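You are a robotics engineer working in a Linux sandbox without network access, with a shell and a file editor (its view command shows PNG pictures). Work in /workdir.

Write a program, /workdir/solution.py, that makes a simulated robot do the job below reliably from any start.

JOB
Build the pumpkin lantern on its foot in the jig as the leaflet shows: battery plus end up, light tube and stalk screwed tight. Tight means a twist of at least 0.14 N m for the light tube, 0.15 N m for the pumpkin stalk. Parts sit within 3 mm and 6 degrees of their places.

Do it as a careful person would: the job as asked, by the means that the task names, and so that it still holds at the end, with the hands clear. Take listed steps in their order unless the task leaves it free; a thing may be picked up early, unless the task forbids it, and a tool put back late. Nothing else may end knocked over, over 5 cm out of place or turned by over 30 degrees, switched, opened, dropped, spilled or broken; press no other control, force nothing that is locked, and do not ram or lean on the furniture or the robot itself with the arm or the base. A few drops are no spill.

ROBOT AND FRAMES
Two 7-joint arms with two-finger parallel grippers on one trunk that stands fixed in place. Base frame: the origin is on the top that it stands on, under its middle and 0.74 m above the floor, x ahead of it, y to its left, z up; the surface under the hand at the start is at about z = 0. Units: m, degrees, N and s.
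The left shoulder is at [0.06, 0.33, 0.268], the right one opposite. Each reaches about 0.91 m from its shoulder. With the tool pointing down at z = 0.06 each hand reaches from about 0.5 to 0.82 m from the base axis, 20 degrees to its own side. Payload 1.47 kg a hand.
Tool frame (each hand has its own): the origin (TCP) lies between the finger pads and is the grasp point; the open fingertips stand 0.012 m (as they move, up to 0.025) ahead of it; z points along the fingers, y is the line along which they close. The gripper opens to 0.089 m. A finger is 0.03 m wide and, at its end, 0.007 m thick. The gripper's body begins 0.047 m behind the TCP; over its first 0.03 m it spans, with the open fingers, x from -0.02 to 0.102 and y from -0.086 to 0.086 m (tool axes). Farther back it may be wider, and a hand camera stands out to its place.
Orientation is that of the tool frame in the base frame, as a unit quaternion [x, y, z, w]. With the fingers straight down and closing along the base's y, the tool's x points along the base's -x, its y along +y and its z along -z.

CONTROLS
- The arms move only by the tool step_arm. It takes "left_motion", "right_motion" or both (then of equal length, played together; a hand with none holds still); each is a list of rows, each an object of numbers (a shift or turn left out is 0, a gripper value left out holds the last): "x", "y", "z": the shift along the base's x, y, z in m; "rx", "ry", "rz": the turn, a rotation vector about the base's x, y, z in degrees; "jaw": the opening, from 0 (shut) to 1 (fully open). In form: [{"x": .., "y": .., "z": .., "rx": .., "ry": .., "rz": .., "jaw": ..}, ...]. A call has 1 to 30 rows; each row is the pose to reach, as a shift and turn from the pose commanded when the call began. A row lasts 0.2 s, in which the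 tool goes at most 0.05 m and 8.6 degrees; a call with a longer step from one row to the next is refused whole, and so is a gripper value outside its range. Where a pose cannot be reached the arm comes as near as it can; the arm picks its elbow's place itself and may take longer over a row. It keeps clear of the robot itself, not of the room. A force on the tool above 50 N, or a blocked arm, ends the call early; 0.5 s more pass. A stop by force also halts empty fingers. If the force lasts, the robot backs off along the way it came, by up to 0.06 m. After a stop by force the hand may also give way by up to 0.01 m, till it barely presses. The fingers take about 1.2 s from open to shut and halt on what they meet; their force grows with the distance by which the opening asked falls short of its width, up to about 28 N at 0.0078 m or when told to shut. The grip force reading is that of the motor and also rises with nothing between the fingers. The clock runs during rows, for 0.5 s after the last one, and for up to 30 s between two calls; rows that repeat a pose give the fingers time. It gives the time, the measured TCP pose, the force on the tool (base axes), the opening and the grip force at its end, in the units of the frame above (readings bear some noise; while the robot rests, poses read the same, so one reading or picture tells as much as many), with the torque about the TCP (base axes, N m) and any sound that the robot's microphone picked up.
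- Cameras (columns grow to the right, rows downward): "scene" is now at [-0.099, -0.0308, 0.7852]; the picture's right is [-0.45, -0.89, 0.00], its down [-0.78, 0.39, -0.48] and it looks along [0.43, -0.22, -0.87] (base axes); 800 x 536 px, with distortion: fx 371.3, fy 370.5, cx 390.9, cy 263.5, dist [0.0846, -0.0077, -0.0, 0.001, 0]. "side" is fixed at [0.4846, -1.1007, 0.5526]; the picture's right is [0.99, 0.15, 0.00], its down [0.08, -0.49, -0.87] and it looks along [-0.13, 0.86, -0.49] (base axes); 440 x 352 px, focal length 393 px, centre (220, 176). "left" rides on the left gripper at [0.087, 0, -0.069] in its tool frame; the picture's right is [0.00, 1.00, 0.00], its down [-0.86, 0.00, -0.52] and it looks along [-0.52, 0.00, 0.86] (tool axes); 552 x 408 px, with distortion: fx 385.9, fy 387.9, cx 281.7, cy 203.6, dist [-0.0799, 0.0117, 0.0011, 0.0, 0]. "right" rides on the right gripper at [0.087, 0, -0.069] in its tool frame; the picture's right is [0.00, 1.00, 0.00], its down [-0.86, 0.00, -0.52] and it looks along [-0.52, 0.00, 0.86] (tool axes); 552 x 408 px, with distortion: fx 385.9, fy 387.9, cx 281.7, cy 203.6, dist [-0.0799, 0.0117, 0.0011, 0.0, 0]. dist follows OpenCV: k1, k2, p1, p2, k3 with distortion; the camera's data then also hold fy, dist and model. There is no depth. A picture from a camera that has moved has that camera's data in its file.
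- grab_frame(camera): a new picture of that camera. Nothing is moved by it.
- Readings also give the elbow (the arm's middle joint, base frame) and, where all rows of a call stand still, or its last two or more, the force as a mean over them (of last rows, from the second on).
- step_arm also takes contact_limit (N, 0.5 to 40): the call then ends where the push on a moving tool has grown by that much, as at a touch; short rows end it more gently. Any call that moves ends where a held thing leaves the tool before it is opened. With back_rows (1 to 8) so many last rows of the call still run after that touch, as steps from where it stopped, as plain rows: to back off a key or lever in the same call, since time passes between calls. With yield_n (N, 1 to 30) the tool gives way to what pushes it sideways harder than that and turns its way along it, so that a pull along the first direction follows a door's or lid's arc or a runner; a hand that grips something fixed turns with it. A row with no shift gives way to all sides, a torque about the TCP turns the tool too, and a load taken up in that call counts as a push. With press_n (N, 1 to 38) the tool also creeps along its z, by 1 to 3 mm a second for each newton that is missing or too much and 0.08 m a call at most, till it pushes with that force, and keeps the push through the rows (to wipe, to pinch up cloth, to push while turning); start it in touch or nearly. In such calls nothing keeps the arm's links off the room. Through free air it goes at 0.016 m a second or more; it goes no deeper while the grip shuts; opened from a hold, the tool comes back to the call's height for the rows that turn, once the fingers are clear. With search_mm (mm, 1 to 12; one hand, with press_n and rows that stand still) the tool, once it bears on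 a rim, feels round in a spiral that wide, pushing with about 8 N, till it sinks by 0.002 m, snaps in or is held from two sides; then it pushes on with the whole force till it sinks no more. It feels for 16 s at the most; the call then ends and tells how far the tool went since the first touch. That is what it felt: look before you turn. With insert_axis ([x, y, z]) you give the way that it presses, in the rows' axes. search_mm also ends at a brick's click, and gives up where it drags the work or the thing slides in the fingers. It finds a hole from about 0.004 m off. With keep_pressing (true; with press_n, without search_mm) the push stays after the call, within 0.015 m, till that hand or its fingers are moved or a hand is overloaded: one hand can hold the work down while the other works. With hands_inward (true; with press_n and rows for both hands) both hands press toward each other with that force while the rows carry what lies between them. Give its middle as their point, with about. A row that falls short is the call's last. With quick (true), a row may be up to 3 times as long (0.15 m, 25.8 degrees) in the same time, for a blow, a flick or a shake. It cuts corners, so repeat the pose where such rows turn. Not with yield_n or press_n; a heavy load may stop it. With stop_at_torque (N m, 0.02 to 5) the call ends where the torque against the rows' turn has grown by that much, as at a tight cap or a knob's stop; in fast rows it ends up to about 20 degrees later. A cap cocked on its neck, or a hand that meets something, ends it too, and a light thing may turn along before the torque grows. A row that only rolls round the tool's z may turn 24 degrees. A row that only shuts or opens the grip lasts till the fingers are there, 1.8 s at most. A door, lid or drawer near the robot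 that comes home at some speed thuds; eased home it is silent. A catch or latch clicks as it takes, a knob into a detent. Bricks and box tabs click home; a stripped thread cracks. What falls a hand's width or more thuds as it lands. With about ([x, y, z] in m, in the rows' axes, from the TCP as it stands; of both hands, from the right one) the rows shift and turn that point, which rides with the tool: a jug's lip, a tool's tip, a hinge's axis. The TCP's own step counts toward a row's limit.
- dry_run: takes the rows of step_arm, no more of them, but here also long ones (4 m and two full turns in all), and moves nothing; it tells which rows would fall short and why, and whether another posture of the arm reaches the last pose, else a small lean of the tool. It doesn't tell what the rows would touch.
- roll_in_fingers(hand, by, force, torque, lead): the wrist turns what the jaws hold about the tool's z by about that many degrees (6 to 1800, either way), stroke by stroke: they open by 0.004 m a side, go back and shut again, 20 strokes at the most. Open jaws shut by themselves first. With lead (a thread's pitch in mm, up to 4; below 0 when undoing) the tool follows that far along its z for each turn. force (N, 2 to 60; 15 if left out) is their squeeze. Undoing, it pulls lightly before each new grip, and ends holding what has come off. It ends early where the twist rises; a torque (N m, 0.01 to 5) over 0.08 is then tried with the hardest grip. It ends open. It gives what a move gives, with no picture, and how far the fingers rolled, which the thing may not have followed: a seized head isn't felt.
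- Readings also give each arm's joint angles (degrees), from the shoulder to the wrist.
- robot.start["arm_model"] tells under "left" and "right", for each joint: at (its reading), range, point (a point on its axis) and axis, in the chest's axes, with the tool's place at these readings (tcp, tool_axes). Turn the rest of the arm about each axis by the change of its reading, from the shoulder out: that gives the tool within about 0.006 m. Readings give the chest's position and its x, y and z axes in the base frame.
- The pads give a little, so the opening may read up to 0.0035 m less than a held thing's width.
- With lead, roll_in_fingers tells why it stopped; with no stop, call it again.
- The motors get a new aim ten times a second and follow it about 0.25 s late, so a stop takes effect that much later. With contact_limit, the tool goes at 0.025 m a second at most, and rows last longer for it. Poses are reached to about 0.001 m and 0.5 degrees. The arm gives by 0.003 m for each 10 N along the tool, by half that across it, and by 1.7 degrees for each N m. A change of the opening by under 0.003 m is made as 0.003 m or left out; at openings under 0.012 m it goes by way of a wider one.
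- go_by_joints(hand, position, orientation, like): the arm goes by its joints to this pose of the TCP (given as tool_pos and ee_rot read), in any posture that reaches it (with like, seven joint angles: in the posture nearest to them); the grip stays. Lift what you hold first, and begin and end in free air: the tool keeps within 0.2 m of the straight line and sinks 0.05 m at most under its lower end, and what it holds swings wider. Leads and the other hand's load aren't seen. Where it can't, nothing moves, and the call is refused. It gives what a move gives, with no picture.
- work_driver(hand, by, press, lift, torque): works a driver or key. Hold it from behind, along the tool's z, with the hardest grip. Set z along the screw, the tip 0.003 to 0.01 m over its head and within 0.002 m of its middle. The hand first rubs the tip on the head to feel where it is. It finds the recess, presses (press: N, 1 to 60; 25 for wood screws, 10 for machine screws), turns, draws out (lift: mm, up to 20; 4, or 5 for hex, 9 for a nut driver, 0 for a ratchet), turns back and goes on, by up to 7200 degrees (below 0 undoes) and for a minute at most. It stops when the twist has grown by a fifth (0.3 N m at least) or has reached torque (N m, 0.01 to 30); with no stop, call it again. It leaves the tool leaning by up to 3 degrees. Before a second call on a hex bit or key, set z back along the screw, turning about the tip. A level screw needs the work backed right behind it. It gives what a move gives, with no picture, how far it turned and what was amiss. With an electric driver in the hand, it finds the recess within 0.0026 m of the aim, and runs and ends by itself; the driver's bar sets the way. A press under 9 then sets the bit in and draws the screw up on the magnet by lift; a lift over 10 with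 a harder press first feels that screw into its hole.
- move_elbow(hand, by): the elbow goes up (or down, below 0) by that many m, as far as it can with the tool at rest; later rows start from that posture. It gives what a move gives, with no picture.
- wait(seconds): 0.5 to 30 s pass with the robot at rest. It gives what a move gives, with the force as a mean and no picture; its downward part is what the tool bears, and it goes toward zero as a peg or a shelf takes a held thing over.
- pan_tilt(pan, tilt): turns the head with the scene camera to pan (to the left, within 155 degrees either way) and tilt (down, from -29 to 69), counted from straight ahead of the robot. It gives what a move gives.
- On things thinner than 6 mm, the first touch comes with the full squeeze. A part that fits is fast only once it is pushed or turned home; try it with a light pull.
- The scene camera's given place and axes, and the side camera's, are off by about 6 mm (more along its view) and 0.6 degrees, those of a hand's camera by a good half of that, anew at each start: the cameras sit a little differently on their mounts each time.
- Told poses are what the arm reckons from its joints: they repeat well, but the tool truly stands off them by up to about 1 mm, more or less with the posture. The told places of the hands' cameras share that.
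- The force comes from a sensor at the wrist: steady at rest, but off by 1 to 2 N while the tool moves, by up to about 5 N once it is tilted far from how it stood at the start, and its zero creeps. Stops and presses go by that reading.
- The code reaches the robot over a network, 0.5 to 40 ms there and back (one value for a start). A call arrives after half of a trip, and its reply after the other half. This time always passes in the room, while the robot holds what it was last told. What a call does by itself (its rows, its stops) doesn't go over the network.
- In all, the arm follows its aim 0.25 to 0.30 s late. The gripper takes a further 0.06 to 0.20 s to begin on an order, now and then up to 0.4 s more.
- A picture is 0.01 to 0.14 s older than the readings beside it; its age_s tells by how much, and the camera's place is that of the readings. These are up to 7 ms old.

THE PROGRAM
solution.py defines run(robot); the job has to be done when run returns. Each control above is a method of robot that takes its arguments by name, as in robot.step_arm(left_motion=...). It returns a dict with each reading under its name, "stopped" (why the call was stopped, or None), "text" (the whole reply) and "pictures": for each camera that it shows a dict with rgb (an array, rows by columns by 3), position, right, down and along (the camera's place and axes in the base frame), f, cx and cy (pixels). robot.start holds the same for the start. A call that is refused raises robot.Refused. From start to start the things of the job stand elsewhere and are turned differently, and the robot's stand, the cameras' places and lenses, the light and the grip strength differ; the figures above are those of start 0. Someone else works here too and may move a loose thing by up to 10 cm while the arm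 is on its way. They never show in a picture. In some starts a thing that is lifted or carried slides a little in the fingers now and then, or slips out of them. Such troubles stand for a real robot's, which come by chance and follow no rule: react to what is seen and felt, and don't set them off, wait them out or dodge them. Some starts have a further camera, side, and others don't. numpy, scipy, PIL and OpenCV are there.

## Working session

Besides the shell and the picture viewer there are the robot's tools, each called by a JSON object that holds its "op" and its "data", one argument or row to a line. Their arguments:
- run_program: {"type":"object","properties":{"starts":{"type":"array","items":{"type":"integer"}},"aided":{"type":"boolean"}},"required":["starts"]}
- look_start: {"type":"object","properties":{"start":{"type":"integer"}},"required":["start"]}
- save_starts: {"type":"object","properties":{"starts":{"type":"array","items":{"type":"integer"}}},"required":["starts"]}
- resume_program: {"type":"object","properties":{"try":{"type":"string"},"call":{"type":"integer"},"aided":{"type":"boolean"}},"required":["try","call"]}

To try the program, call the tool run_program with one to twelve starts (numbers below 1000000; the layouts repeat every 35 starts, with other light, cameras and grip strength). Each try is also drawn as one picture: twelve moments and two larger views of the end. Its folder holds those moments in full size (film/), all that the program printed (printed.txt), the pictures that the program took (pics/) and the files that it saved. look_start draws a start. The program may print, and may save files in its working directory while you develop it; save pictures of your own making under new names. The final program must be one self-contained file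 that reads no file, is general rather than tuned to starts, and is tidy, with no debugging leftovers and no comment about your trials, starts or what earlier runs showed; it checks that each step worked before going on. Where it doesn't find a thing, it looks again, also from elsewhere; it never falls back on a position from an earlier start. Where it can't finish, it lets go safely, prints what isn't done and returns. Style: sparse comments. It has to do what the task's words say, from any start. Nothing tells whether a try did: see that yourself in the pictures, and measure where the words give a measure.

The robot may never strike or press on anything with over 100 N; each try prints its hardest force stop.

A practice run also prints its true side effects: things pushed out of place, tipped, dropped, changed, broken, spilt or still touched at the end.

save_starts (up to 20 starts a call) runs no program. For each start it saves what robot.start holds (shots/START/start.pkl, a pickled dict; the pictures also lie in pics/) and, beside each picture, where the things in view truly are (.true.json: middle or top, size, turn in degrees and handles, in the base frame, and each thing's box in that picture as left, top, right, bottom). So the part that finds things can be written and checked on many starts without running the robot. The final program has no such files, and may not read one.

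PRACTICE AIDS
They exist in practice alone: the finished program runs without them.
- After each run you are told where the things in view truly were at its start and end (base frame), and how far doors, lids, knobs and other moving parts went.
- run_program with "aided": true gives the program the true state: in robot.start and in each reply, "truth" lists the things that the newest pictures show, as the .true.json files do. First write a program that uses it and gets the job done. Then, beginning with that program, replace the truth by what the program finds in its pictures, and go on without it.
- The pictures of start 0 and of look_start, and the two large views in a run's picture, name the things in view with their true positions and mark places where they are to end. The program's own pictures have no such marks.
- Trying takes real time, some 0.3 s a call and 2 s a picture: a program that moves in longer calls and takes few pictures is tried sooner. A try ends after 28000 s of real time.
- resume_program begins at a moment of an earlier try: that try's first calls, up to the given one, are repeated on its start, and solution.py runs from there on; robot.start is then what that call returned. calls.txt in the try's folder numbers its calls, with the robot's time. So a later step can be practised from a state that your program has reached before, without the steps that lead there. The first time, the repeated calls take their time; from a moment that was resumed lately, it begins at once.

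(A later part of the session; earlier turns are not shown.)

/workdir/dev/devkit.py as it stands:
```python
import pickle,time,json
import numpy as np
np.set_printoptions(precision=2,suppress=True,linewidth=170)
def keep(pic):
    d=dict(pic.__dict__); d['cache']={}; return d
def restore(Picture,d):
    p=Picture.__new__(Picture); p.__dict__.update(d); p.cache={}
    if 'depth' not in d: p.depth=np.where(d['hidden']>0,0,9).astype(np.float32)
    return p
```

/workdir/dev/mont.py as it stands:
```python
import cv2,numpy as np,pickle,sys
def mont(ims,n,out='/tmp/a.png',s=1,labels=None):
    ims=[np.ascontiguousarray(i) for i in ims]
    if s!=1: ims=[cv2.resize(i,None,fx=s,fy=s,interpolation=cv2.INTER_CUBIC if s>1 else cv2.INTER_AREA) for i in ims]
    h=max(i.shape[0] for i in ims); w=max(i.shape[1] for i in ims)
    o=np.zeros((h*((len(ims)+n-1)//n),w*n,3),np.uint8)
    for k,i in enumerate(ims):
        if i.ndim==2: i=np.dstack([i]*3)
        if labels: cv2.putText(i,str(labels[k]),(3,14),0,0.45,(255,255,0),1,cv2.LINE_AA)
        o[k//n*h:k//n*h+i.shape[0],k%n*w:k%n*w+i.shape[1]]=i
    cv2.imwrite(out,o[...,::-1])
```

```bash
cd /workdir/dev; cat h_hands.py
```

```text
from g_scene import *
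#<<<


# ---------------------------------------------------------------- grasps

class Grasp:
    """A tool pose in a part's frame. With a final grasp the part can be assembled."""

    def __init__(self, tips, z, x, width, cost=0.0, final=False):
        R = axes(np.asarray(z, float), np.asarray(x, float))
        self.pose = frame(np.asarray(tips) / 1000 - finger_reach(width / 1000) * R[:, 2], R)
        self.width, self.cost, self.final = width / 1000, cost, final


def round_grasps(width, ways):
    """Grasps all round a part's z axis: (tilt off the axis, x and z of the fingertips' middle, cost, final)."""
    out = []
    for tilt, x, z, cost, final in ways:
        for yaw in range(0, 360, 20):
            R = turn(EZ, yaw)
            lean = R @ turn(EY, -tilt)
            out.append(Grasp(R @ [x, 0, z], -lean[:, 2], lean[:, 0], width, cost, final))
    return out


def leaning(tilts, reach, z, final):
    """Ways of gripping with the lower corner of the fingers at this height, so far past the axis."""
    return [(t, np.sign(t) * (15 * np.cos(np.radians(t)) - reach), z + 15 * np.sin(np.radians(abs(t))), 1.0, final)
            for t in tilts]


def lobe_grasps():
    out = []
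    for end in (1, -1):
        out.append(Grasp([6, 0, 44.6 * end], -end * EZ, -EX, 12, final=True))
        for face, tilt in ((1, 0), (1, 20), (1, 40), (1, -12), (-1, 0), (-1, 20)):
            z = turn(EY, end * face * tilt) @ (face * EX)
            inward = np.cross(z, EY) * -end * face
            corner = np.array([face * (9 if face > 0 else 2.5), 0, (45 + max(-tilt, 0) / 8) * end])
            if tilt > 0:
                corner += [0, 0, -end * 1.0]
            for camera in (1, -1):
                out.append(Grasp(corner - 15 * inward, z, camera * inward, 12, 0.3 - 0.3 * camera + abs(tilt) / 100))
        for side in (1, -1):
            out.append(Grasp([24, 7 * side, 0], side * EY, end * EZ, 19.5, 1.5))
        out.append(Grasp([33, 0, 0], EX, end * EZ, 60, 4.0))
    return out


GRASPS = {
    BATTERY: round_grasps(14, [(0, 0, 34, 0, True), (90, 5, 10, 0, False), (-90, -5, 10, 0.5, False), (180, 0, 16, 0, False)]
                          + leaning((20, 40, 55, -20, -35), 6, 30, True)),
    TUBE: round_grasps(32, [(0, 0, 72, 0, True), (90, 9, 42, 0, False), (-90, -9, 42, 0.3, False), (90, 9, 25, 1, False),
                            (-90, -9, 25, 1, False), (120, 4, 38, 1, False), (-120, -4, 38, 1, False), (60, 4, 30, 1, False),
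                            (-60, -4, 30, 1, False), (90, 9, 80, 3, False), (-90, -9, 80, 3, False)]
                       + leaning((35, 55, -35), 8, 65, False)),
    LOBE: lobe_grasps(),
    CROWN: round_grasps(26, [(0, 0, 15.7, 0, True)] + leaning((20, 40, -20, -35), 5, 15.7, True)),
    LEAF: (round_grasps(22, [(0, 0, 3, 0, True)] + leaning((20, 40, -20, -35), 4, 2.8, True))
           + [Grasp([32, 0, 5], EZ, side * EX, 32) for side in (1, -1)]),
    STALK: round_grasps(23, [(0, 0, 13, 0, True)] + leaning((20, 45, -20, -40), 11, 10, False)
                        + [(135, 0, 11, 1, False), (-135, 0, 11, 1, False)])}


def backed(T, distance):
    return shifted(T, -distance * T[:3, 2])


def partners(thing):
    """The final grasps that a second hand can take of this held part, the roomiest first."""
    first = inv(thing.pose)
    points = np.vstack([apply(backed(first, d), hand_points(thing.grasp.width + 0.012, 0.008)) for d in (0, 0.02)])
    found = []
    for other in GRASPS[thing.kind]:
        if other.final and not other.cost:
            boxes = hand_boxes(other.width + 0.014)
            room = min(box_distance(apply(inv(backed(other.pose, d)), points), boxes).min() for d in (0, 0.03))
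            aside = abs(other.pose[:3, 1] @ first[:3, 1])
            if room > 0.004:
                found.append((min(room, 0.008) + 0.01 * aside, other))
    return [other for _, other in sorted(found, key=lambda f: -f[0])[:2]]


def serves(thing):
    """Whether the part is held so that it can be assembled."""
    slid = thing.pose @ thing.grasp.pose
    return thing.grasp.final and np.linalg.norm(slid[:3, 3]) < 0.009 and angle(slid[:3, 2], EZ) < 12 and thing.misses < 3


# ---------------------------------------------------------------- handling

class Hands(Scene):
    """Picks parts up, hands them over and puts them down."""

    def idle(self, hand):
        """The other arm as it would stand out of the way."""
        q = np.radians([0.0, -40, 0, 130, 0, 60, 0])
        return q, self.arms[OTHER[hand]].tool(q)[0], OPEN

    def way_out(self, hand, T, q, near, wide, ways):
        """A straight way from T to free air: its end and the joints there, or None."""
        steps = np.arange(0, 0.221, 0.01)
        for way in ways:
            tools = np.array([shifted(T, d * unit(way)) for d in steps])
            free = np.flatnonzero((wide.hand_slack(tools) >= 0.002) & (steps > 0.035))
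            if not len(free):
                continue
            tools = tools[:free[0] + 1]
            room = near.hand_slack(tools)
            joints, good = self.arms[hand].solve(tools, np.tile(q, (len(tools), 1)))
            if (room.min() >= min(room[0], 0) - 0.002 and good.all() and np.abs(np.diff(joints, axis=0)).max() < 0.15
                    and wide.slack(joints[-1])[0] >= 0):
                return tools[-1], joints[-1]
        return None

    def withdraw(self, hand, skip=(), back=True):
        """Takes the hand straight out into free air, along its own axis or upward."""
        T, q = self.tool(hand), self.joints(hand)
        wide = self.space(hand)
        if wide.slack(q)[0] >= 0:
            return
        near = self.space(hand, load=None, skip=skip, margin=0.002, floor=0.001)
        ways = [-T[:3, 2], EZ - T[:3, 2], EZ][::1 if back else -1]
        out = self.way_out(hand, T, q, near, wide, ways + [EZ + 0.6 * heading(a) for a in range(0, 360, 45)])
        reply = self.line(hand, out[0] if out else shifted(T, 0.06 * ways[0]), 0.015)
        if reply["stopped"]:
            raise Trouble(f"the {hand} hand stopped on its way out: {reply['stopped']}")

    def plan_pick(self, thing, hands):
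        """The cheapest (hand, grasp, opening, pose in free air, joints there) from which the work can go on."""
        kind, options = thing.kind, []
        grasps = [g for g in GRASPS[kind] if (thing.pose @ g.pose)[2, 2] < -0.45]
        for hand in hands:
            for spare, extra in ((0.014, 0), (0.007, 2)):
                for width in {g.width for g in grasps}:
                    group = [g for g in grasps if g.width == width]
                    tools = np.array([thing.pose @ g.pose for g in group])
                    costs = np.array([extra + g.cost + 1.5 * (not g.final) + (angle(T[:3, 2], -EZ) / 35) ** 2
                                      for g, T in zip(group, tools)])
                    near = self.space(hand, width + spare, None, (thing,), self.idle(hand), margin=0.003, floor=0.0005)
                    costs += 60 * np.maximum(0.01 - near.near_hand(tools, near.points, np.zeros(len(near.points))), 0)
                    options += [(cost, hand, group[i], width + spare, q, near) for cost, i, q in self.ranked(hand, tools, near, costs)]
                if sum(o[1] == hand for o in options) > 30:
                    break
        options.sort(key=lambda o: o[0] + 3 * np.linalg.norm(thing.centre() - self.arms[o[1]].shoulder))
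        wide = {(hand, opening): self.space(hand, opening, None, other=self.idle(hand))
                for hand, opening in {(o[1], o[3]) for o in options}}
        for _, hand, grasp, opening, q, near in options[:60]:
            T = thing.pose @ grasp.pose
            out = self.way_out(hand, T, q, near, wide[hand, opening], [-T[:3, 2]])
            if out:
                return (hand, grasp, opening, *out)
        return None

    def close_in(self, hand, goal, limit=8):
        """The last stretch to a grasp, ending at a touch."""
        reply = self.line(hand, goal, 0.005, contact_limit=limit)
        if reply["stopped"] and gap(self.tool(hand), goal)[0] > 0.0025:
            raise Trouble(f"the {hand} hand met something: {reply['stopped']}")

    def grip(self, hand, width):
        got = self.jaw(hand, 0)
        log("grip", hand, got, self.state[hand + "_gripper_force"])  # DBG
        if not width - 0.0055 < got < width + 0.003:
            self.jaw(hand, max(got, width) + 0.01)
            raise Trouble(f"the {hand} hand closed to {got * 1000:.0f} mm, not {width * 1000:.0f} mm")

    def inspect(self, hand, thing, azimuth):
        """A close picture of a part, from about this azimuth."""
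        self.park(OTHER[hand])
        choices = [(d, azimuth + a, s, abs(abs(a) - 60) / 60 + abs(s - 28) / 20 + 8 * d)
                   for d in (0.23, 0.29, 0.36) for a in range(-180, 180, 30) for s in (15, 28, 45)]
        solids = cKDTree(np.vstack([self.solids["mast"], self.solids["leaflet"]]
                                   + [apply(t.pose, t.kind.points) for t in self.things if t.placed]))
        eyes = np.array([(self.view_pose(hand, thing.centre(), *c[:3]) @ self.camera[hand])[:3, 3] for c in choices])
        sight = solids.query(np.linspace(thing.centre(), eyes, 30)[3:], distance_upper_bound=0.05)[0].min(0)
        pic = self.view(hand, thing.centre(), [(*c[:3], c[3] + 150 * max(0.035 - s, 0)) for c, s in zip(choices, sight)])
        if pic is None:
            raise Trouble(f"the {hand} hand cannot look at the {thing.kind.name}")
        self.observe([pic])
        return pic

    def pick(self, thing):
        """Looks at a loose part, picks it up and gives the hand."""
        kind = thing.kind
        plan = self.plan_pick(thing, HANDS)
        hand = plan[0] if plan else min(HANDS, key=lambda h: np.linalg.norm(thing.centre() - self.arms[h].shoulder))
        pics = [self.inspect(hand, thing, bearing(-plan[3][:3, 0]) if plan else bearing(thing.centre()))]
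        for attempt in range(3):
            if thing not in self.things:
                raise Trouble(f"the {kind.name} is not where it was")
            plan = self.plan_pick(thing, [hand])
            if plan is None and len(pics) == 1:
                pics.append(self.inspect(hand, thing, bearing(pics[0].pose[:3, 2])))
                self.observe(pics[::-1])
                continue
            if plan is None:
                break
            _, grasp, opening, above, q = plan
            self.jaw(hand, opening)
            if not self.travel(hand, above, q):
                break
            planned = thing.pose @ grasp.pose
            self.line(hand, backed(planned, 0.035))
            pics = [self.picture(hand), pics[0]]
            self.observe(pics)
            LOG.append(("pick", self.state["t"], kind, list(pics), thing.pose, None, None, None))  # DBG
            if thing in self.things:
                goal = self.nearest_grasp(thing, grasp, planned)
                distance, degrees = gap(goal, planned)
                near = self.space(hand, opening, None, (thing,), margin=0.001, floor=0)
                log("pick", kind.name, hand, f"q{thing.quality:.2f} d{distance * 1000:.1f} a{degrees:.1f} tilt{angle(goal[:3, 2], -EZ):.0f} w{grasp.width}", grasp.final, thing.centre())  # DBG
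                if distance < 0.012 and degrees < 15 and near.hand_slack([goal, backed(goal, 0.015)]).min() >= 0:
                    self.line(hand, backed(goal, 0.025))
                    self.close_in(hand, goal)
                    self.grip(hand, grasp.width)
                    self.things.remove(thing)
                    thing.pose, thing.grasp, thing.misses = inv(self.tool(hand)) @ thing.pose, grasp, 0
                    self.held[hand] = thing
                    self.withdraw(hand, back=False)
                    return hand
            self.withdraw(hand)
        thing.misses += 1
        raise Trouble(f"no way was found to grip the {kind.name}")

    def nearest_grasp(self, thing, grasp, planned):
        """The grasp on the part as it is seen now, with the part's frame turned so that it is nearest to the plan."""
        wanted = planned @ inv(grasp.pose)
        if thing.kind is LOBE:
            turns = [np.eye(4), frame(R=turn(EX, 180))]
        elif thing.kind is LEAF:
            turns = [np.eye(4)]
        else:
            turns = [flat(0, 0, bearing(thing.pose[:3, :3].T @ wanted[:3, 0]))]
        same = min((thing.pose @ T for T in turns), key=lambda T: gap(T, wanted)[1])
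        if thing.kind is not STALK:
            thing.pose = same
        return same @ grasp.pose

    def measure(self, pics, holder):
        """The part that the holder has, as the pictures show it. It may have slid and swung between the pads."""
        thing, tool = self.held[holder], self.tool(holder)
        kind, pads = thing.kind, backed(tool, 0.008 - finger_reach(thing.grasp.width))
        for pic in pics:
            self.screen(pic, thing)
        sigma = np.array([0.004, 0.0012, 0.004, 0.02, 0.12, 0.15 if kind in (LEAF, STALK) else 0.03])
        sigma += 0 if pics[0].hand == holder else np.repeat([0.001, 0.01], 3)
        seen = fit(kind, pics, tool @ thing.pose, pads, sigma)
        if seen.quality < 0.75 and len(pics) > 1:
            slides = np.stack(np.meshgrid(np.linspace(-0.012, 0.012, 7), 0, np.linspace(-0.012, 0.02, 9), 0,
                                          np.radians(np.arange(-84, 85, 6)), 0), -1).reshape(-1, 6)
            poses = np.array([moved(tool @ thing.pose, pads, d) for d in slides])
            score = likeness(kind, pics, poses) - 0.002 * np.linalg.norm(slides / sigma, axis=1)
            guess = shaken(kind, pics, poses[score.argmax()], pads, sigma / 2, self.rng)
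            seen = max(seen, fit(kind, pics, guess, pads, sigma), key=lambda t: t.quality)
        d = inv(pads) @ seen.pose @ inv(tool @ thing.pose) @ pads  # DBG
        LOG.append(("held", self.state["t"], kind, list(pics), seen.pose, pads, tool @ thing.pose, sigma))  # DBG
        log("held", kind.name, holder, [p.hand[0] for p in pics], f"q{seen.quality:.2f} s{seen.shown:.2f}", d[:3, 3] * 1000, np.degrees(rotvec(d[:3, :3])), self.versus(seen))  # DBG
        return seen

    def side_view(self, hand):
        """The other hand's picture of what this hand holds, if it can get one."""
        centre = apply(self.tool(hand), self.held[hand].centre())
        across, leaflet = bearing(self.tool(hand)[:3, 1]), bearing(self.leaflet[:3, 3] - centre)
        pic = self.view(OTHER[hand], centre, [
            (d, across + a, s, abs(wrap(a, 180)) / 25 + abs(s - 65) / 20 + 8 * d + 2 * (abs(wrap(across + a - leaflet)) < 45))
            for d in (0.24, 0.3, 0.37) for a in range(0, 360, 20) for s in (45, 60, 75)])
        self.park(OTHER[hand])
        return [pic] if pic else []

    def examine(self, hand):
        """Measures how the part lies in the hand, in doubt with both cameras."""
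        thing = self.held[hand]
        seen, pics = None, []
        if thing.kind is not TUBE and not thing.misses:
            pics = [self.picture(hand)]
            seen = self.measure(pics, hand)
            slide, swing = gap(self.tool(hand) @ thing.pose, seen.pose)
        if seen is None or seen.quality < 0.65 or slide > 0.008 or swing > 8:
            pics = self.side_view(hand)
            seen = self.measure([self.picture(hand)] + pics, hand)
        if seen.quality < 0.4:
            raise Trouble(f"the {thing.kind.name} is not seen in the {hand} hand")
        thing.pose = inv(self.tool(hand)) @ seen.pose

    def plan_handover(self, giver):
        """The giver's pose and joints, the taker's grasp, and its pose and joints in free air."""
        taker, thing = OTHER[giver], self.held[giver]
        across = np.sign(self.arms[taker].shoulder[1]) * 90
        foot = self.foot[giver][:3, 3]
        spots = np.array([(x, y, z) for x in (0.2, 0.28, 0.36, 0.44) for y in np.arange(-0.24, 0.25, 0.08) for z in (0.14, 0.2)])
        spot_costs = 6 * spots[:, 2] + 25 * np.maximum(0.22 - np.linalg.norm((spots - foot)[:, :2], axis=1), 0) + 2 * abs(spots[:, 1])
        gives, takes, costs, grasps = [], [], [], []
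        for grasp in partners(thing):
            second = thing.pose @ grasp.pose
            lateral = unit(EZ - second[:3, 2])
            down = -EX if second[2, 2] < -0.9 else EZ
            local = frame(apply(thing.pose, thing.kind.centre), axes(lateral, down))
            for azimuth, lean, pitch in np.stack(np.meshgrid([-40, -20, 0, 20, 40], [0, 30, 55], [-25, 0, 25]), -1).reshape(-1, 3):
                R = turn(EZ, azimuth) @ turn(EY, -lean) @ turn(EX, pitch) @ axes(heading(across), -EZ)
                for spot, cost in zip(spots, spot_costs):
                    gives.append(frame(spot, R) @ inv(local))
                    takes.append(backed(gives[-1] @ second, 0.09))
                    costs.append(cost + (abs(azimuth) + lean + abs(pitch)) / 80)
                    grasps.append(grasp)
        if not gives:
            return None
        order = np.argsort(costs + self.rng.uniform(0, 2, len(costs)))
        mine = self.space(giver, other=self.idle(giver))
        theirs = self.space(taker, 0.05, None, ("held",), self.idle(taker))
        gives, takes, costs = np.array(gives), np.array(takes), np.array(costs)
        for chunk in np.split(order, range(150, len(order), 150))[:8]:
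            chunk = chunk[(mine.hand_slack(gives[chunk]) >= 0) & (theirs.hand_slack(takes[chunk]) >= 0)]
            best = [{i: (cost, q) for cost, i, q in self.ranked(hand, tools[chunk], space)[::-1]} if len(chunk) else {}
                    for hand, tools, space in ((giver, gives, mine), (taker, takes, theirs))]
            for i in sorted(set(best[0]) & set(best[1]), key=lambda i: costs[chunk[i]] + best[0][i][0] + best[1][i][0])[:6]:
                k, grasp = chunk[i], grasps[chunk[i]]
                tools = np.array([backed(takes[k], -d) for d in np.linspace(0, 0.09, 4)])
                q, good = self.arms[taker].solve(tools, np.tile(best[1][i][1], (4, 1)))
                near = self.space(taker, grasp.width + 0.014, None, ("held",), (best[0][i][1], gives[k], self.width(giver)), margin=0.002)
                if good.all() and np.abs(q[0] - q[-1]).max() < 0.6 and near.slack(q).min() >= 0:
                    return gives[k], best[0][i][1], grasp, takes[k], q[0]
        return None

    def hand_over(self, giver):
        """Passes the part to the other hand, which takes it with a final grasp; False if there is no way."""
        taker, thing = OTHER[giver], self.held[giver]
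        plan = self.plan_handover(giver)
        if plan is None or not self.travel(giver, *plan[:2]):
            return False
        grasp, wait, q = plan[2:]
        self.jaw(taker, grasp.width + 0.014)
        if not self.travel(taker, wait, q, self.space(taker, margin=0.012)):
            return False
        for _ in range(2):
            seen = self.measure([self.picture(taker), self.picture(giver)], giver)
            if seen.quality < 0.4:
                raise Trouble(f"the {thing.kind.name} is not seen in the {giver} hand")
            slid = gap(self.tool(giver) @ thing.pose, seen.pose)
            if slid[0] > 0.012 or slid[1] > 10:
                thing.pose = inv(self.tool(giver)) @ seen.pose
                raise Trouble(f"the {thing.kind.name} has slid in the {giver} hand")
            goal = self.nearest_grasp(seen, grasp, wait)
            if self.line(taker, backed(goal, 0.025))["stopped"]:
                raise Trouble("the hands met")
            if seen.quality > 0.7:
                break
        self.close_in(taker, goal, 5)
        self.grip(taker, grasp.width)
        log("forces", self.force(giver), self.force(taker))  # DBG
        self.jaw(giver, thing.grasp.width + 0.012)
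        thing.pose, thing.grasp, thing.misses = inv(self.tool(taker)) @ seen.pose, grasp, 0
        self.held = {giver: None, taker: thing}
        self.line(giver, backed(self.tool(giver), 0.06))
        self.park(giver)
        return True

    def put_down(self, hand):
        """Sets the part down on a free spot, in the best way of resting that this grasp allows."""
        thing = self.held[hand]
        kind = thing.kind
        near = self.space(hand, self.width(hand) + 0.012, None, margin=0.01, floor=0.0005)
        spots = apply(self.leaflet, [(x, y, 0) for x in np.arange(-0.42, 0.43, 0.03) for y in np.arange(-0.54, -0.13, 0.03)])
        room = near.tree.query(spots + 0.02 * EZ)[0] - kind.radius
        costs = (40 * np.maximum(0.07 - room, 0) + 20 * np.maximum(0.2 - np.linalg.norm(spots - self.foot[hand][:3, 3], axis=1), 0)
                 + 20 * np.maximum(0.22 - spots[:, 0], 0) + 2 * np.linalg.norm(spots - self.tool(hand)[:3, 3], axis=1))
        best = [i for i in np.argsort(costs) if room[i] > 0.015][:10]
        for rest in kind.rests:
            spins = [np.eye(4), frame(R=turn(EX, 180))] if kind is LOBE else [flat(0, 0, a) for a in range(0, 360, 5 if kind is not LEAF else 360)]
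            rest = min((rest @ S for S in spins), key=lambda T: (T @ inv(thing.pose))[2, 2])
            poses = [flat(*spots[i, :2], yaw) @ rest for i in best for yaw in range(0, 360, 45)]
            if not poses or (rest @ inv(thing.pose))[2, 2] > -0.45:
                continue
            for _, i, q in self.ranked(hand, np.array(poses) @ inv(thing.pose), near, np.repeat(costs[best], 8))[:5]:
                out = self.way_out(hand, poses[i] @ inv(thing.pose), q, near, self.space(hand), [EZ])
                if out and self.travel(hand, *out):
                    self.attempt(self.examine, hand)
                    goal = poses[i] @ inv(thing.pose)
                    self.line(hand, shifted(goal, (out[0][2, 3] - goal[2, 3]) * EZ))
                    self.line(hand, shifted(goal, -0.006 * EZ), 0.005, contact_limit=2.5)
                    self.let_go(hand)
                    self.withdraw(hand, (thing,))
                    return True
        return False

    def let_go(self, hand, spare=0.012):
        thing, self.held[hand] = self.held[hand], None
        thing.pose = self.tool(hand) @ thing.pose
        self.things.append(thing)
        self.jaw(hand, thing.grasp.width + spare)
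        return thing

    def loose(self, kind):
        return [t for t in self.things if t.kind is kind and not t.placed]

    def fetch(self, kind):
        """Gets a part of this kind into a hand with a final grasp, and gives that hand."""
        for _ in range(5):
            hand = next((h for h in HANDS if self.held[h]), None)
            if hand is None:
                if not self.survey(lambda: bool(self.loose(kind))):
                    raise Trouble(f"no loose {kind.name} was found")
                foot = self.foot["left"][:3, 3]
                hand = self.pick(min(self.loose(kind), key=lambda t: np.linalg.norm(t.centre() - foot) + 0.3 * t.misses - t.quality))
            if serves(self.held[hand]):
                return hand
            if self.hand_over(hand):
                return OTHER[hand]
            if not self.put_down(hand):
                break
        raise Trouble(f"the {kind.name} could not be taken in a way that serves")
```

```bash
cd /workdir/dev; cat i_job.py dbg_tail.py off.py last.py ed.py build.py; ls /workdir/runs
```

```text
from h_hands import *
#<<<


# ---------------------------------------------------------------- the lantern

ORDER = (BATTERY, TUBE, LOBE, CROWN, LEAF, STALK)
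# The height of each part's origin over the foot's underside where it meets a rim, and where it sits.
MEETS = {BATTERY: 0.032, TUBE: 0.032, LOBE: 0.074, CROWN: 0.152, LEAF: 0.152, STALK: 0.152}
SITS = {BATTERY: 0.004, TUBE: 0.0185, LOBE: 0.06, CROWN: 0.107, LEAF: 0.1313, STALK: 0.1393}
# Pitch and length of each thread in mm, and the twist to tighten it with in N m.
THREADS = {TUBE: (2.0, 6.0, 0.21), STALK: (1.25, 7.1, 0.22)}


class Job(Hands):
    """Puts the parts on the foot in the leaflet's order."""

    def placed(self, kind):
        return [t for t in self.things if t.kind is kind and t.placed]

    def due(self):
        return [kind for kind in ORDER if len(self.placed(kind)) < kind.count]

    def places(self, hand):
        """The poses in which the part in this hand may sit."""
        thing = self.held[hand]
        foot = self.foot[hand] @ flat(0, 0, 0, SITS[thing.kind])
        if thing.kind is not LOBE:
            return [foot @ flat(0, 0, a) for a in range(0, 360, 360 if thing.kind is LEAF else 30)]
        slots = [foot @ flat(0, 0, a) @ frame(SLOT_RADIUS * EX, turn(EX, 180 * (thing.pose[2, 2] > 0))) for a in range(0, 360, 60)]
        return [T for T in slots if all(gap(T, t.pose)[0] > 0.015 for t in self.placed(LOBE))]

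    def hover(self, hand):
        """Carries the part to free air over a place for it, and gives that place."""
        thing = self.held[hand]
        self.park(OTHER[hand])
        near = self.space(hand, self.width(hand) + 0.006, None, ("foot", "wood"), margin=-0.001, floor=0.01)
        places = self.places(hand)
        for _, i, q in self.ranked(hand, np.array(places) @ inv(thing.pose), near)[:30]:
            out = self.way_out(hand, places[i] @ inv(thing.pose), q, near, self.space(hand), [EZ])
            if out and self.travel(hand, *out):
                return places[i]
        raise Trouble(f"the {thing.kind.name} cannot be brought to its place")

    def bring(self, hand):
        """Lowers the part to just over its place, and gives that place."""
        thing = self.held[hand]
        kind, place, assumed = thing.kind, self.hover(hand), thing.pose
        self.examine(hand)
        if not serves(thing):
            raise Trouble(f"the {kind.name} has slid in the {hand} hand")
        if gap(assumed, thing.pose)[0] > 0.006:
            place = self.hover(hand)
        held = self.tool(hand) @ thing.pose
        if kind not in (LOBE, LEAF):
            place = place @ flat(0, 0, bearing(place[:3, :3].T @ held[:3, 0]))
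        goal = place @ inv(thing.pose)
        self.line(hand, shifted(goal, (held[2, 3] - place[2, 3]) * EZ))
        if self.line(hand, shifted(goal, (MEETS[kind] - SITS[kind] + 0.006) * EZ), 0.005, contact_limit=5)["stopped"]:
            self.say(hand, "early", place)  # DBG
            raise Trouble(f"the {kind.name} met something above its place")
        return place

    def insert(self, hand, place):
        """Lowers the part till it sits or meets its thread, and feels for the way where it bears on a rim."""
        kind = self.held[hand].kind
        goal = shifted(place @ inv(self.held[hand].pose), THREADS.get(kind, (0, 0))[1] / 1000 * EZ)
        rim = MEETS[kind] - SITS[kind]
        for k in range(9 if kind is LOBE else 4):
            if k > 1 and kind is LOBE and self.tool(hand)[2, 3] - goal[2, 3] > rim / 2:
                aside = 0.001 * np.sqrt(k - 1) * heading(137.5 * k)
                self.line(hand, shifted(goal, aside + (rim + 0.002) * EZ), 0.003)
            elif k % 2 and kind is not LOBE:
                self.call("step_arm", **{hand + "_motion": [{"z": 0}] * 5}, press_n=8, search_mm=3 + k, insert_axis=[0, 0, -1])
                self.say(hand, "felt", place)  # DBG
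            deep = frame([*self.tool(hand)[:2, 3], goal[2, 3] - 0.008], goal[:3, :3])
            reply = self.line(hand, deep, 0.004, contact_limit=10 if kind is LOBE and k < 2 else 7)
            self.say(hand, "down", place)  # DBG
            short = self.tool(hand)[2, 3] - goal[2, 3]
            if not reply["stopped"] and self.force(hand)[2] < 3:
                raise Trouble(f"the {kind.name} met nothing at its place")
            if short < 0.003 or kind is TUBE and k == 1 and short < rim:
                return
        raise Trouble(f"the {kind.name} does not go into its place")

    def say(self, hand, what, place=None):  # DBG
        base = self.foot[hand] if place is None else place  # DBG
        p = (inv(base) @ self.tool(hand) @ (self.held[hand].pose if self.held[hand] else np.eye(4)))[:3, 3]  # DBG
        extra = [l[:110] for l in self.state["text"].split("\n") if not l.startswith(("left", "right", "chest", "head", "t:", "stopped", "truth"))]  # DBG
        log(what, hand, p * 1000, "F", self.force(hand), "M", np.array(self.state[hand + "_moment"]), self.width(hand), bool(self.state["stopped"]), extra)  # DBG

    def roll(self, hand, kind, degrees):
        """Turns a threaded part by up to so many degrees, below 0 to undo it; gives why it stopped before."""
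        pitch, _, torque = THREADS[kind]
        sense = 1 if degrees > 0 else -1
        for done in range(0, abs(degrees), 1440):
            reply = self.call("roll_in_fingers", hand=hand, by=sense * min(1440, abs(degrees) - done), force=20,
                              torque=torque if sense > 0 else 2 * torque, lead=sense * pitch)
            self.say(hand, "roll")  # DBG
            if reply["stopped"]:
                return reply["stopped"]
        return ""

    def feel_top(self, hand, top):
        """By how much the shut fingertips find the top of the lantern higher than this point."""
        R = self.tool(hand)[:3, :3]
        goal = frame(top + finger_reach(0) * EZ, axes(-EZ, R[:, 0]))
        self.line(hand, shifted(self.tool(hand), (goal[2, 3] + 0.016 - self.tool(hand)[2, 3]) * EZ), 0.015)
        self.jaw(hand, 0)
        self.line(hand, shifted(goal, -0.005 * EZ), 0.004, contact_limit=3)
        return self.tool(hand)[2, 3] - goal[2, 3]

    def screw(self, hand, place):
        """Screws the part tight and feels that it is down; else takes it off again."""
        thing = self.held[hand]
        kind, here = thing.kind, self.tool(hand)
        pitch, length, _ = THREADS[kind]
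        degrees = 360 * int(length / pitch + 3)
        start = here @ thing.pose
        coaxial = frame([*start[:2, 3], start[2, 3] + thing.grasp.pose[2, 3]], axes(-EZ, here[:3, 0]))
        self.held[hand] = None
        if gap(here, coaxial)[0] > 0.002 or gap(here, coaxial)[1] > 2:
            log("recentre", gap(here, coaxial))  # DBG
            self.jaw(hand, thing.grasp.width + 0.008)
            self.line(hand, coaxial, 0.002)
        thing.pose, thing.placed = place, True
        self.things.append(thing)
        tight = "rose to the torque" in self.roll(hand, kind, degrees)
        grip = self.tool(hand)
        self.jaw(hand, thing.grasp.width + 0.012)
        proud = self.feel_top(hand, apply(place, kind.shape.vertices[:, 2].max() * EZ))
        log("proud", proud * 1000, tight)  # DBG
        self.line(hand, shifted(self.tool(hand), 0.01 * EZ))
        if tight and abs(proud) < 0.0025:
            return
        self.jaw(hand, thing.grasp.width + 0.012)
        self.line(hand, grip, 0.005, contact_limit=6)
        self.roll(hand, kind, -degrees)
        self.things.remove(thing)
        self.grip(hand, thing.grasp.width)
        thing.pose, thing.placed, self.held[hand] = inv(self.tool(hand)) @ start, False, thing
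        raise Trouble(f"the {kind.name} did not screw down")

    def review(self, hand):
        """Looks at the lantern, and strikes off the parts that do not show in their places."""
        parts = [t for t in self.things if t.placed]
        top = apply(self.foot[hand], 0.6 * max(SITS[t.kind] for t in parts) * EZ)
        tree = {t: cKDTree(np.vstack([apply(u.pose, u.kind.points) for u in parts if u is not t] + [self.solids["foot"]])) for t in parts}
        out, doubtful = bearing(top - self.arms[hand].shoulder), [t for t in parts if t.kind not in THREADS]
        for azimuth in (0, 120, 240):
            pic = self.view(hand, top, [(d, out + azimuth + a, s, abs(a) / 60 + abs(s - 20) / 20 + 5 * d)
                                        for d in (0.26, 0.32) for a in range(-180, 180, 30) for s in (12, 20, 30)])
            if pic is None:
                break
            shares = {t: self.showing(pic, t, tree[t]) for t in doubtful}
            log("review", [(t.kind.name, round(float(s), 2)) for t, s in shares.items()])  # DBG
            doubtful = [t for t in doubtful if shares[t] < 0.6]
            if not doubtful:
                return
        if pic:
            self.things = [t for t in self.things if t not in doubtful]
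            raise Trouble("not in its place: " + ", ".join(t.kind.name for t in doubtful))

    @staticmethod
    def showing(pic, thing, others):
        """The share of a part's visible surface that has its colour; 1 if it is covered."""
        kind = thing.kind
        points, normals = apply(thing.pose, kind.points), kind.normals @ thing.pose[:3, :3].T
        toward, px = unit(pic.pose[:3, 3] - points), pic.project(points)
        sight = points + np.arange(0.002, 0.12, 0.003)[:, None, None] * toward
        clear = (((normals * toward).sum(1) > 0.25) & (others.query(sight, distance_upper_bound=0.005)[0].min(0) > 0.0035)
                 & pic.inside(px) & (sample(pic.hidden, px) == 0))
        right = np.concatenate([sample(soft(pic, name), px)[which & clear] for name, which in kind.colours(kind.points)])
        return right.mean() if len(right) > 8 else 1.0

    def add(self, kind):
        hand = self.fetch(kind)
        place = self.bring(hand)
        self.insert(hand, place)
        if kind in THREADS:
            self.screw(hand, place)
        else:
            thing = self.let_go(hand, 0.006)
            thing.pose, thing.placed = place, True
        self.withdraw(hand, self.placed(kind), back=False)
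        if kind is TUBE:
            self.remeasure_foot()
        elif kind not in self.due():
            self.review(hand)

    def recover(self):
        """Brings both hands back into free air."""
        for hand in sorted(HANDS, key=lambda h: self.held[h] is not None):
            if not self.held[hand] and self.width(hand) > 0.002 and self.state[hand + "_gripper_force"] > 5:
                self.jaw(hand, self.width(hand) + 0.012)
            if self.held[hand]:
                self.held[hand].misses += 1
            self.withdraw(hand, back=not self.held[hand])

    def prepare(self):
        self.settle()
        self.survey(lambda: all(sum(t.quality > k.least + 0.15 for t in self.loose(k)) >= k.count for k in KINDS), 1)
        self.floor = 0.075

    def build(self):
        failures = 0 if any(self.attempt(self.prepare) for _ in range(3)) else np.inf
        while self.due() and failures < 7:
            left = sum(not t.placed for t in self.things)  # DBG
            log("=== add", self.due()[0].name, left)  # DBG
            if self.attempt(self.add, self.due()[0]):
                failures = 0
            else:
                failures += 1
                self.attempt(self.recover)
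        for hand in HANDS:
            if self.held[hand]:
                self.attempt(self.put_down, hand)
            self.attempt(self.park, hand)
        print("Not done: " + ", ".join(k.name for k in self.due()) if self.due() else "The lantern is built.")


def run(robot):
    Job(robot).build()
import pickle, traceback, time, copy
OBJ = {('k', k.name): k for k in KINDS}; OBJ.update({('g', k.name, i): g for k in KINDS for i, g in enumerate(GRASPS[k])}); IDS = {id(v): k for k, v in OBJ.items()}
def plain(o):
    if id(o) in IDS: return ('OBJ', IDS[id(o)])
    if isinstance(o, (Thing, Picture)): return (type(o).__name__, id(o), {k: plain(v) for k, v in o.__dict__.items() if k != 'cache'})
    if isinstance(o, dict): return {k: plain(v) for k, v in o.items()}
    if isinstance(o, list): return [plain(v) for v in o]
    if isinstance(o, tuple): return ('tuple', [plain(v) for v in o])
    return o
def snapshot(job, step, why):
    log('TROUBLE', step.__name__, why, '|', ' < '.join(f'{f.name}:{f.lineno}' for f in traceback.extract_tb(why.__traceback__)[:0:-1]) if why else '')
    d = {k: v for k, v in job.__dict__.items() if k not in ('robot', 'cells', 'arms', 'state')}
    d['state'] = {k: v for k, v in job.state.items() if k != 'pictures'}
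    d['LOG'] = LOG[-6:] if why else LOG
    pickle.dump(plain(d), open(f'snap_{NOW[0]:04.0f}.pkl' if why else 'end.pkl', 'wb'))
Job.snapshot = snapshot
def run(robot):
    t0 = time.time(); job = Job(robot); job.build()
    log('cpu', time.process_time(), 'wall', t0 % 1e4, time.time() - t0); LOG.clear(); snapshot(job, run, None)

def versus(job, seen):
    V = seen.kind.shape.vertices; c = apply(seen.pose, (V.min(0) + V.max(0)) / 2)
    ts = [t for t in getattr(job, 'truth', None) or [] if seen.kind.name in t['name']]
    if not ts: return ''
    t = min(ts, key=lambda t: np.linalg.norm(c - t['centre']))
    return f"| err {(c - t['centre']) * 1000} tilt {angle(seen.pose[:3, 2], EZ):.0f}/{t['tilt']}"
Job.versus = versus
import sys; sys.path.insert(0,'/workdir/dev')
import os; os.chdir('/tmp')
import pickle,glob,re
from i_job import *
import a_geom
from mont import mont
OBJ={('k',k.name):k for k in KINDS}; OBJ.update({('g',k.name,i):g for k in KINDS for i,g in enumerate(GRASPS[k])})
def rich(o,seen):
    if isinstance(o,tuple):
        if o[0]=='OBJ': return OBJ.get(o[1])
        if o[0]=='tuple': return tuple(rich(v,seen) for v in o[1])
        if o[1] not in seen:
            c={'Thing':Thing,'Picture':Picture}[o[0]]; x=seen[o[1]]=c.__new__(c); x.__dict__.update(rich(o[2],seen))
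            if c is Picture: x.cache={}
        return seen[o[1]]
    if isinstance(o,dict): return {k:rich(v,seen) for k,v in o.items()}
    if isinstance(o,list): return [rich(v,seen) for v in o]
    return o
class R: Refused=KeyError
def offline(run,snap=None):
    fs=sorted(glob.glob(f'/workdir/runs/{run}/snap_*.pkl'))
    f=f'/workdir/runs/{run}/end.pkl' if snap=='end' else fs[0] if snap is None else min(fs,key=lambda f:abs(int(f[-8:-4])-snap))
    d=rich(pickle.load(open(f,'rb')),{})
    r=R(); r.start=dict(d['state']); r.start['pictures']=pickle.load(open('/workdir/shots/0/start.pkl','rb'))['pictures']
    Job.versus=lambda s,t:''; Job.snapshot=lambda *a:None
    j=Job(r); j.__dict__.update(d); return j
def draw(kind,pic,T,size=330):
    pts,n=kind.outline(pic,T); px=pic.project(apply(T,pts)) if len(pts) else pic.size[None]/2
    w=int(min(np.ptp(px,axis=0).max()/2+22,260)); c=(px.min(0)/2+px.max(0)/2).astype(int)-w; s=size/(2*w)
    im=(255*(pic.rgb/255.)**0.7).astype(np.uint8); cv2.drawContours(im,cv2.findContours(pic.hidden,cv2.RETR_LIST,cv2.CHAIN_APPROX_NONE)[0],-1,(160,0,160))
    im=cv2.warpAffine(im,np.array([[s,0,(0.5-c[0])*s-.5],[0,s,(0.5-c[1])*s-.5]]),(size,size),flags=cv2.INTER_CUBIC)
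    for q in (px-c+.5)*s-.5: cv2.circle(im,tuple(np.round(q).astype(int)),0,(0,255,255))
    return im
def fits(j,n=4):
    ims=[];lab=[]
    for tag,t,kind,pics,T,*_ in j.LOG[-n:]:
        for p in pics: ims.append(draw(kind,p,T)); lab.append(f'{tag} {t:.0f} {p.hand}')
    mont(ims,4,labels=lab)
if __name__=='__main__':
    j=offline(sys.argv[1],int(sys.argv[2]) if len(sys.argv)>2 else None); fits(j,int(sys.argv[3]) if len(sys.argv)>3 else 4)
    for t in j.things: print(t.kind.name,t.centre(),f'q{t.quality:.2f} s{t.shown:.2f}',t.placed,t.misses)
import sys,glob
from mont import *
fs=sorted(glob.glob(f'/workdir/runs/{sys.argv[1]}/pics/*.png')); a,b=int(sys.argv[2]),(int(sys.argv[3]) if len(sys.argv)>3 else None)
fs=fs[a:b]
mont([cv2.imread(f)[...,::-1] for f in fs],4 if len(fs)>6 else 3,s=0.8 if len(fs)>6 else 1,labels=[f.split('/')[-1] for f in fs])
def sub(f,old,new,n=1):
    s=open('/workdir/dev/'+f).read()
    assert s.count(old)>=1,(f,old)
    assert n==0 or s.count(old)==n,(f,old,s.count(old))
    open('/workdir/dev/'+f,'w').write(s.replace(old,new))
def between(f,a,b,new):
    s=open('/workdir/dev/'+f).read()
    i=s.index(a); j=s.index(b,i) if b else len(s)
    open('/workdir/dev/'+f,'w').write(s[:i]+new+s[j:])
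"""build.py [final]: concatenates the parts into ../solution.py"""
import sys,re
final='final' in sys.argv
out=''
for i,f in enumerate('a_geom b_arm c_fit d_see e_parts f_rig g_scene h_hands i_job'.split()):
    s=open(f'/workdir/dev/{f}.py').read()
    out+=s if i==0 else s.split('#<<<\n',1)[1]
if final:
    out=''.join(l for l in out.splitlines(True) if 'DBG' not in l)
    out=re.sub(r'\n\n\n+(    (def|@))',r'\n\n\1',out)
else:
    out+='\n\n'+open('/workdir/dev/dbg_tail.py').read()
    for a in sys.argv[1:]: out+='\n'+open(a).read()
compile(out,'solution.py','exec')
open('/workdir/solution.py','w').write(out)
print(len(out.splitlines()),'lines')
002_start1
004_start2
005_start2
006_start13
007_start13
009_start13
010_start1
010_start10
011_start12
011_start14
011_start2
011_start20
011_start25
011_start8
012_start8
013_start13
014_start13
015_start13
016_start13
017_start13
018_start0
018_start3
018_start4
019_start4
```

```bash
cd /workdir/dev; ls /workdir/runs/018_start*/ /workdir/runs/019_start4 | head -80; cat t_det.py; cat truth.py data.py
```

```text
/workdir/runs/018_start0/:
calls.txt
end.pkl
film
film.png
log.txt
pics
printed.txt
snap_0183.pkl
snap_0190.pkl
snap_0197.pkl
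snap_0203.pkl
snap_0210.pkl
snap_0213.pkl
snap_0215.pkl
solution.py

/workdir/runs/018_start3/:
calls.txt
end.pkl
film
film.png
log.txt
pics
printed.txt
snap_0172.pkl
snap_0760.pkl
snap_0825.pkl
snap_0902.pkl
snap_0972.pkl
snap_1021.pkl
snap_1084.pkl
snap_1150.pkl
solution.py

/workdir/runs/018_start4/:
calls.txt
end.pkl
film
film.png
log.txt
pics
printed.txt
snap_0714.pkl
snap_0718.pkl
snap_0720.pkl
snap_0722.pkl
snap_0724.pkl
snap_0726.pkl
snap_0728.pkl
solution.py

/workdir/runs/019_start4:
calls.txt
film
film.png
printed.txt
solution.py
from data import *
NAME={'battery':BATTERY,'pumpkin lobe':LOBE,'light tube':TUBE,'pumpkin crown':CROWN,'pumpkin leaf':LEAF,'pumpkin stalk':STALK}
def mid(t):
    V=t.kind.shape.vertices; return apply(t.pose,(V.min(0)+V.max(0))/2)
class R: pass
for s in map(int,sys.argv[1:]):
    P,L,F=load(s); r=R(); r.start=pickle.load(open(f'/workdir/shots/{s}/start.pkl','rb'))
    sc=Scene(r); sc.set_leaflet((L[0,3],L[1,3],bearing(L[:3,0]))); sc.foot=F
    t0=time.time()
    for p in P: sc.observe([p])
    print(s,'time',round(time.time()-t0,1),len(P),'wood',len(sc.solids['wood']))
    rest=list(sc.things); o=''
    for t in truth(s):
        if t['name'] not in NAME: continue
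        c=[u for u in rest if u.kind is NAME[t['name']] and np.linalg.norm(mid(u)-t['centre'])<0.03]
        if not c: o+=f" MISS {t['name']}{t['centre']};"; continue
        u=min(c,key=lambda u:np.linalg.norm(mid(u)-t['centre'])); rest.remove(u)
        o+=f" {u.kind.name[:4]} {np.linalg.norm(mid(u)-t['centre'])*1000:.0f}mm q{u.quality:.2f} t{angle(u.pose[:3,2],EZ):.0f}/{t['tilt']}"+(f" x{angle(u.pose[:3,0],-EZ):.0f}" if u.kind is LOBE else '')+';'
    print(o); print('  extra',[(u.kind.name,mid(u),round(u.quality,2)) for u in rest])
import json,glob
def truth(s):
    th={}
    for f in glob.glob(f'/workdir/shots/{s}/pics/*.true.json'):
        for t in json.load(open(f))['things']: th[(t['name'],tuple(t['centre']))]=t
    return list(th.values())
import sys; sys.path.insert(0,'/workdir/dev')
from g_scene import *
from devkit import *
from mont import *
from truth import truth
import glob
def load(s):
    out,L,F=pickle.load(open(sorted(glob.glob(f'/workdir/runs/01[01]_start{s}/shots.pkl'))[-1],'rb'))
    return [restore(Picture,d) for t,d in out],L,F
```

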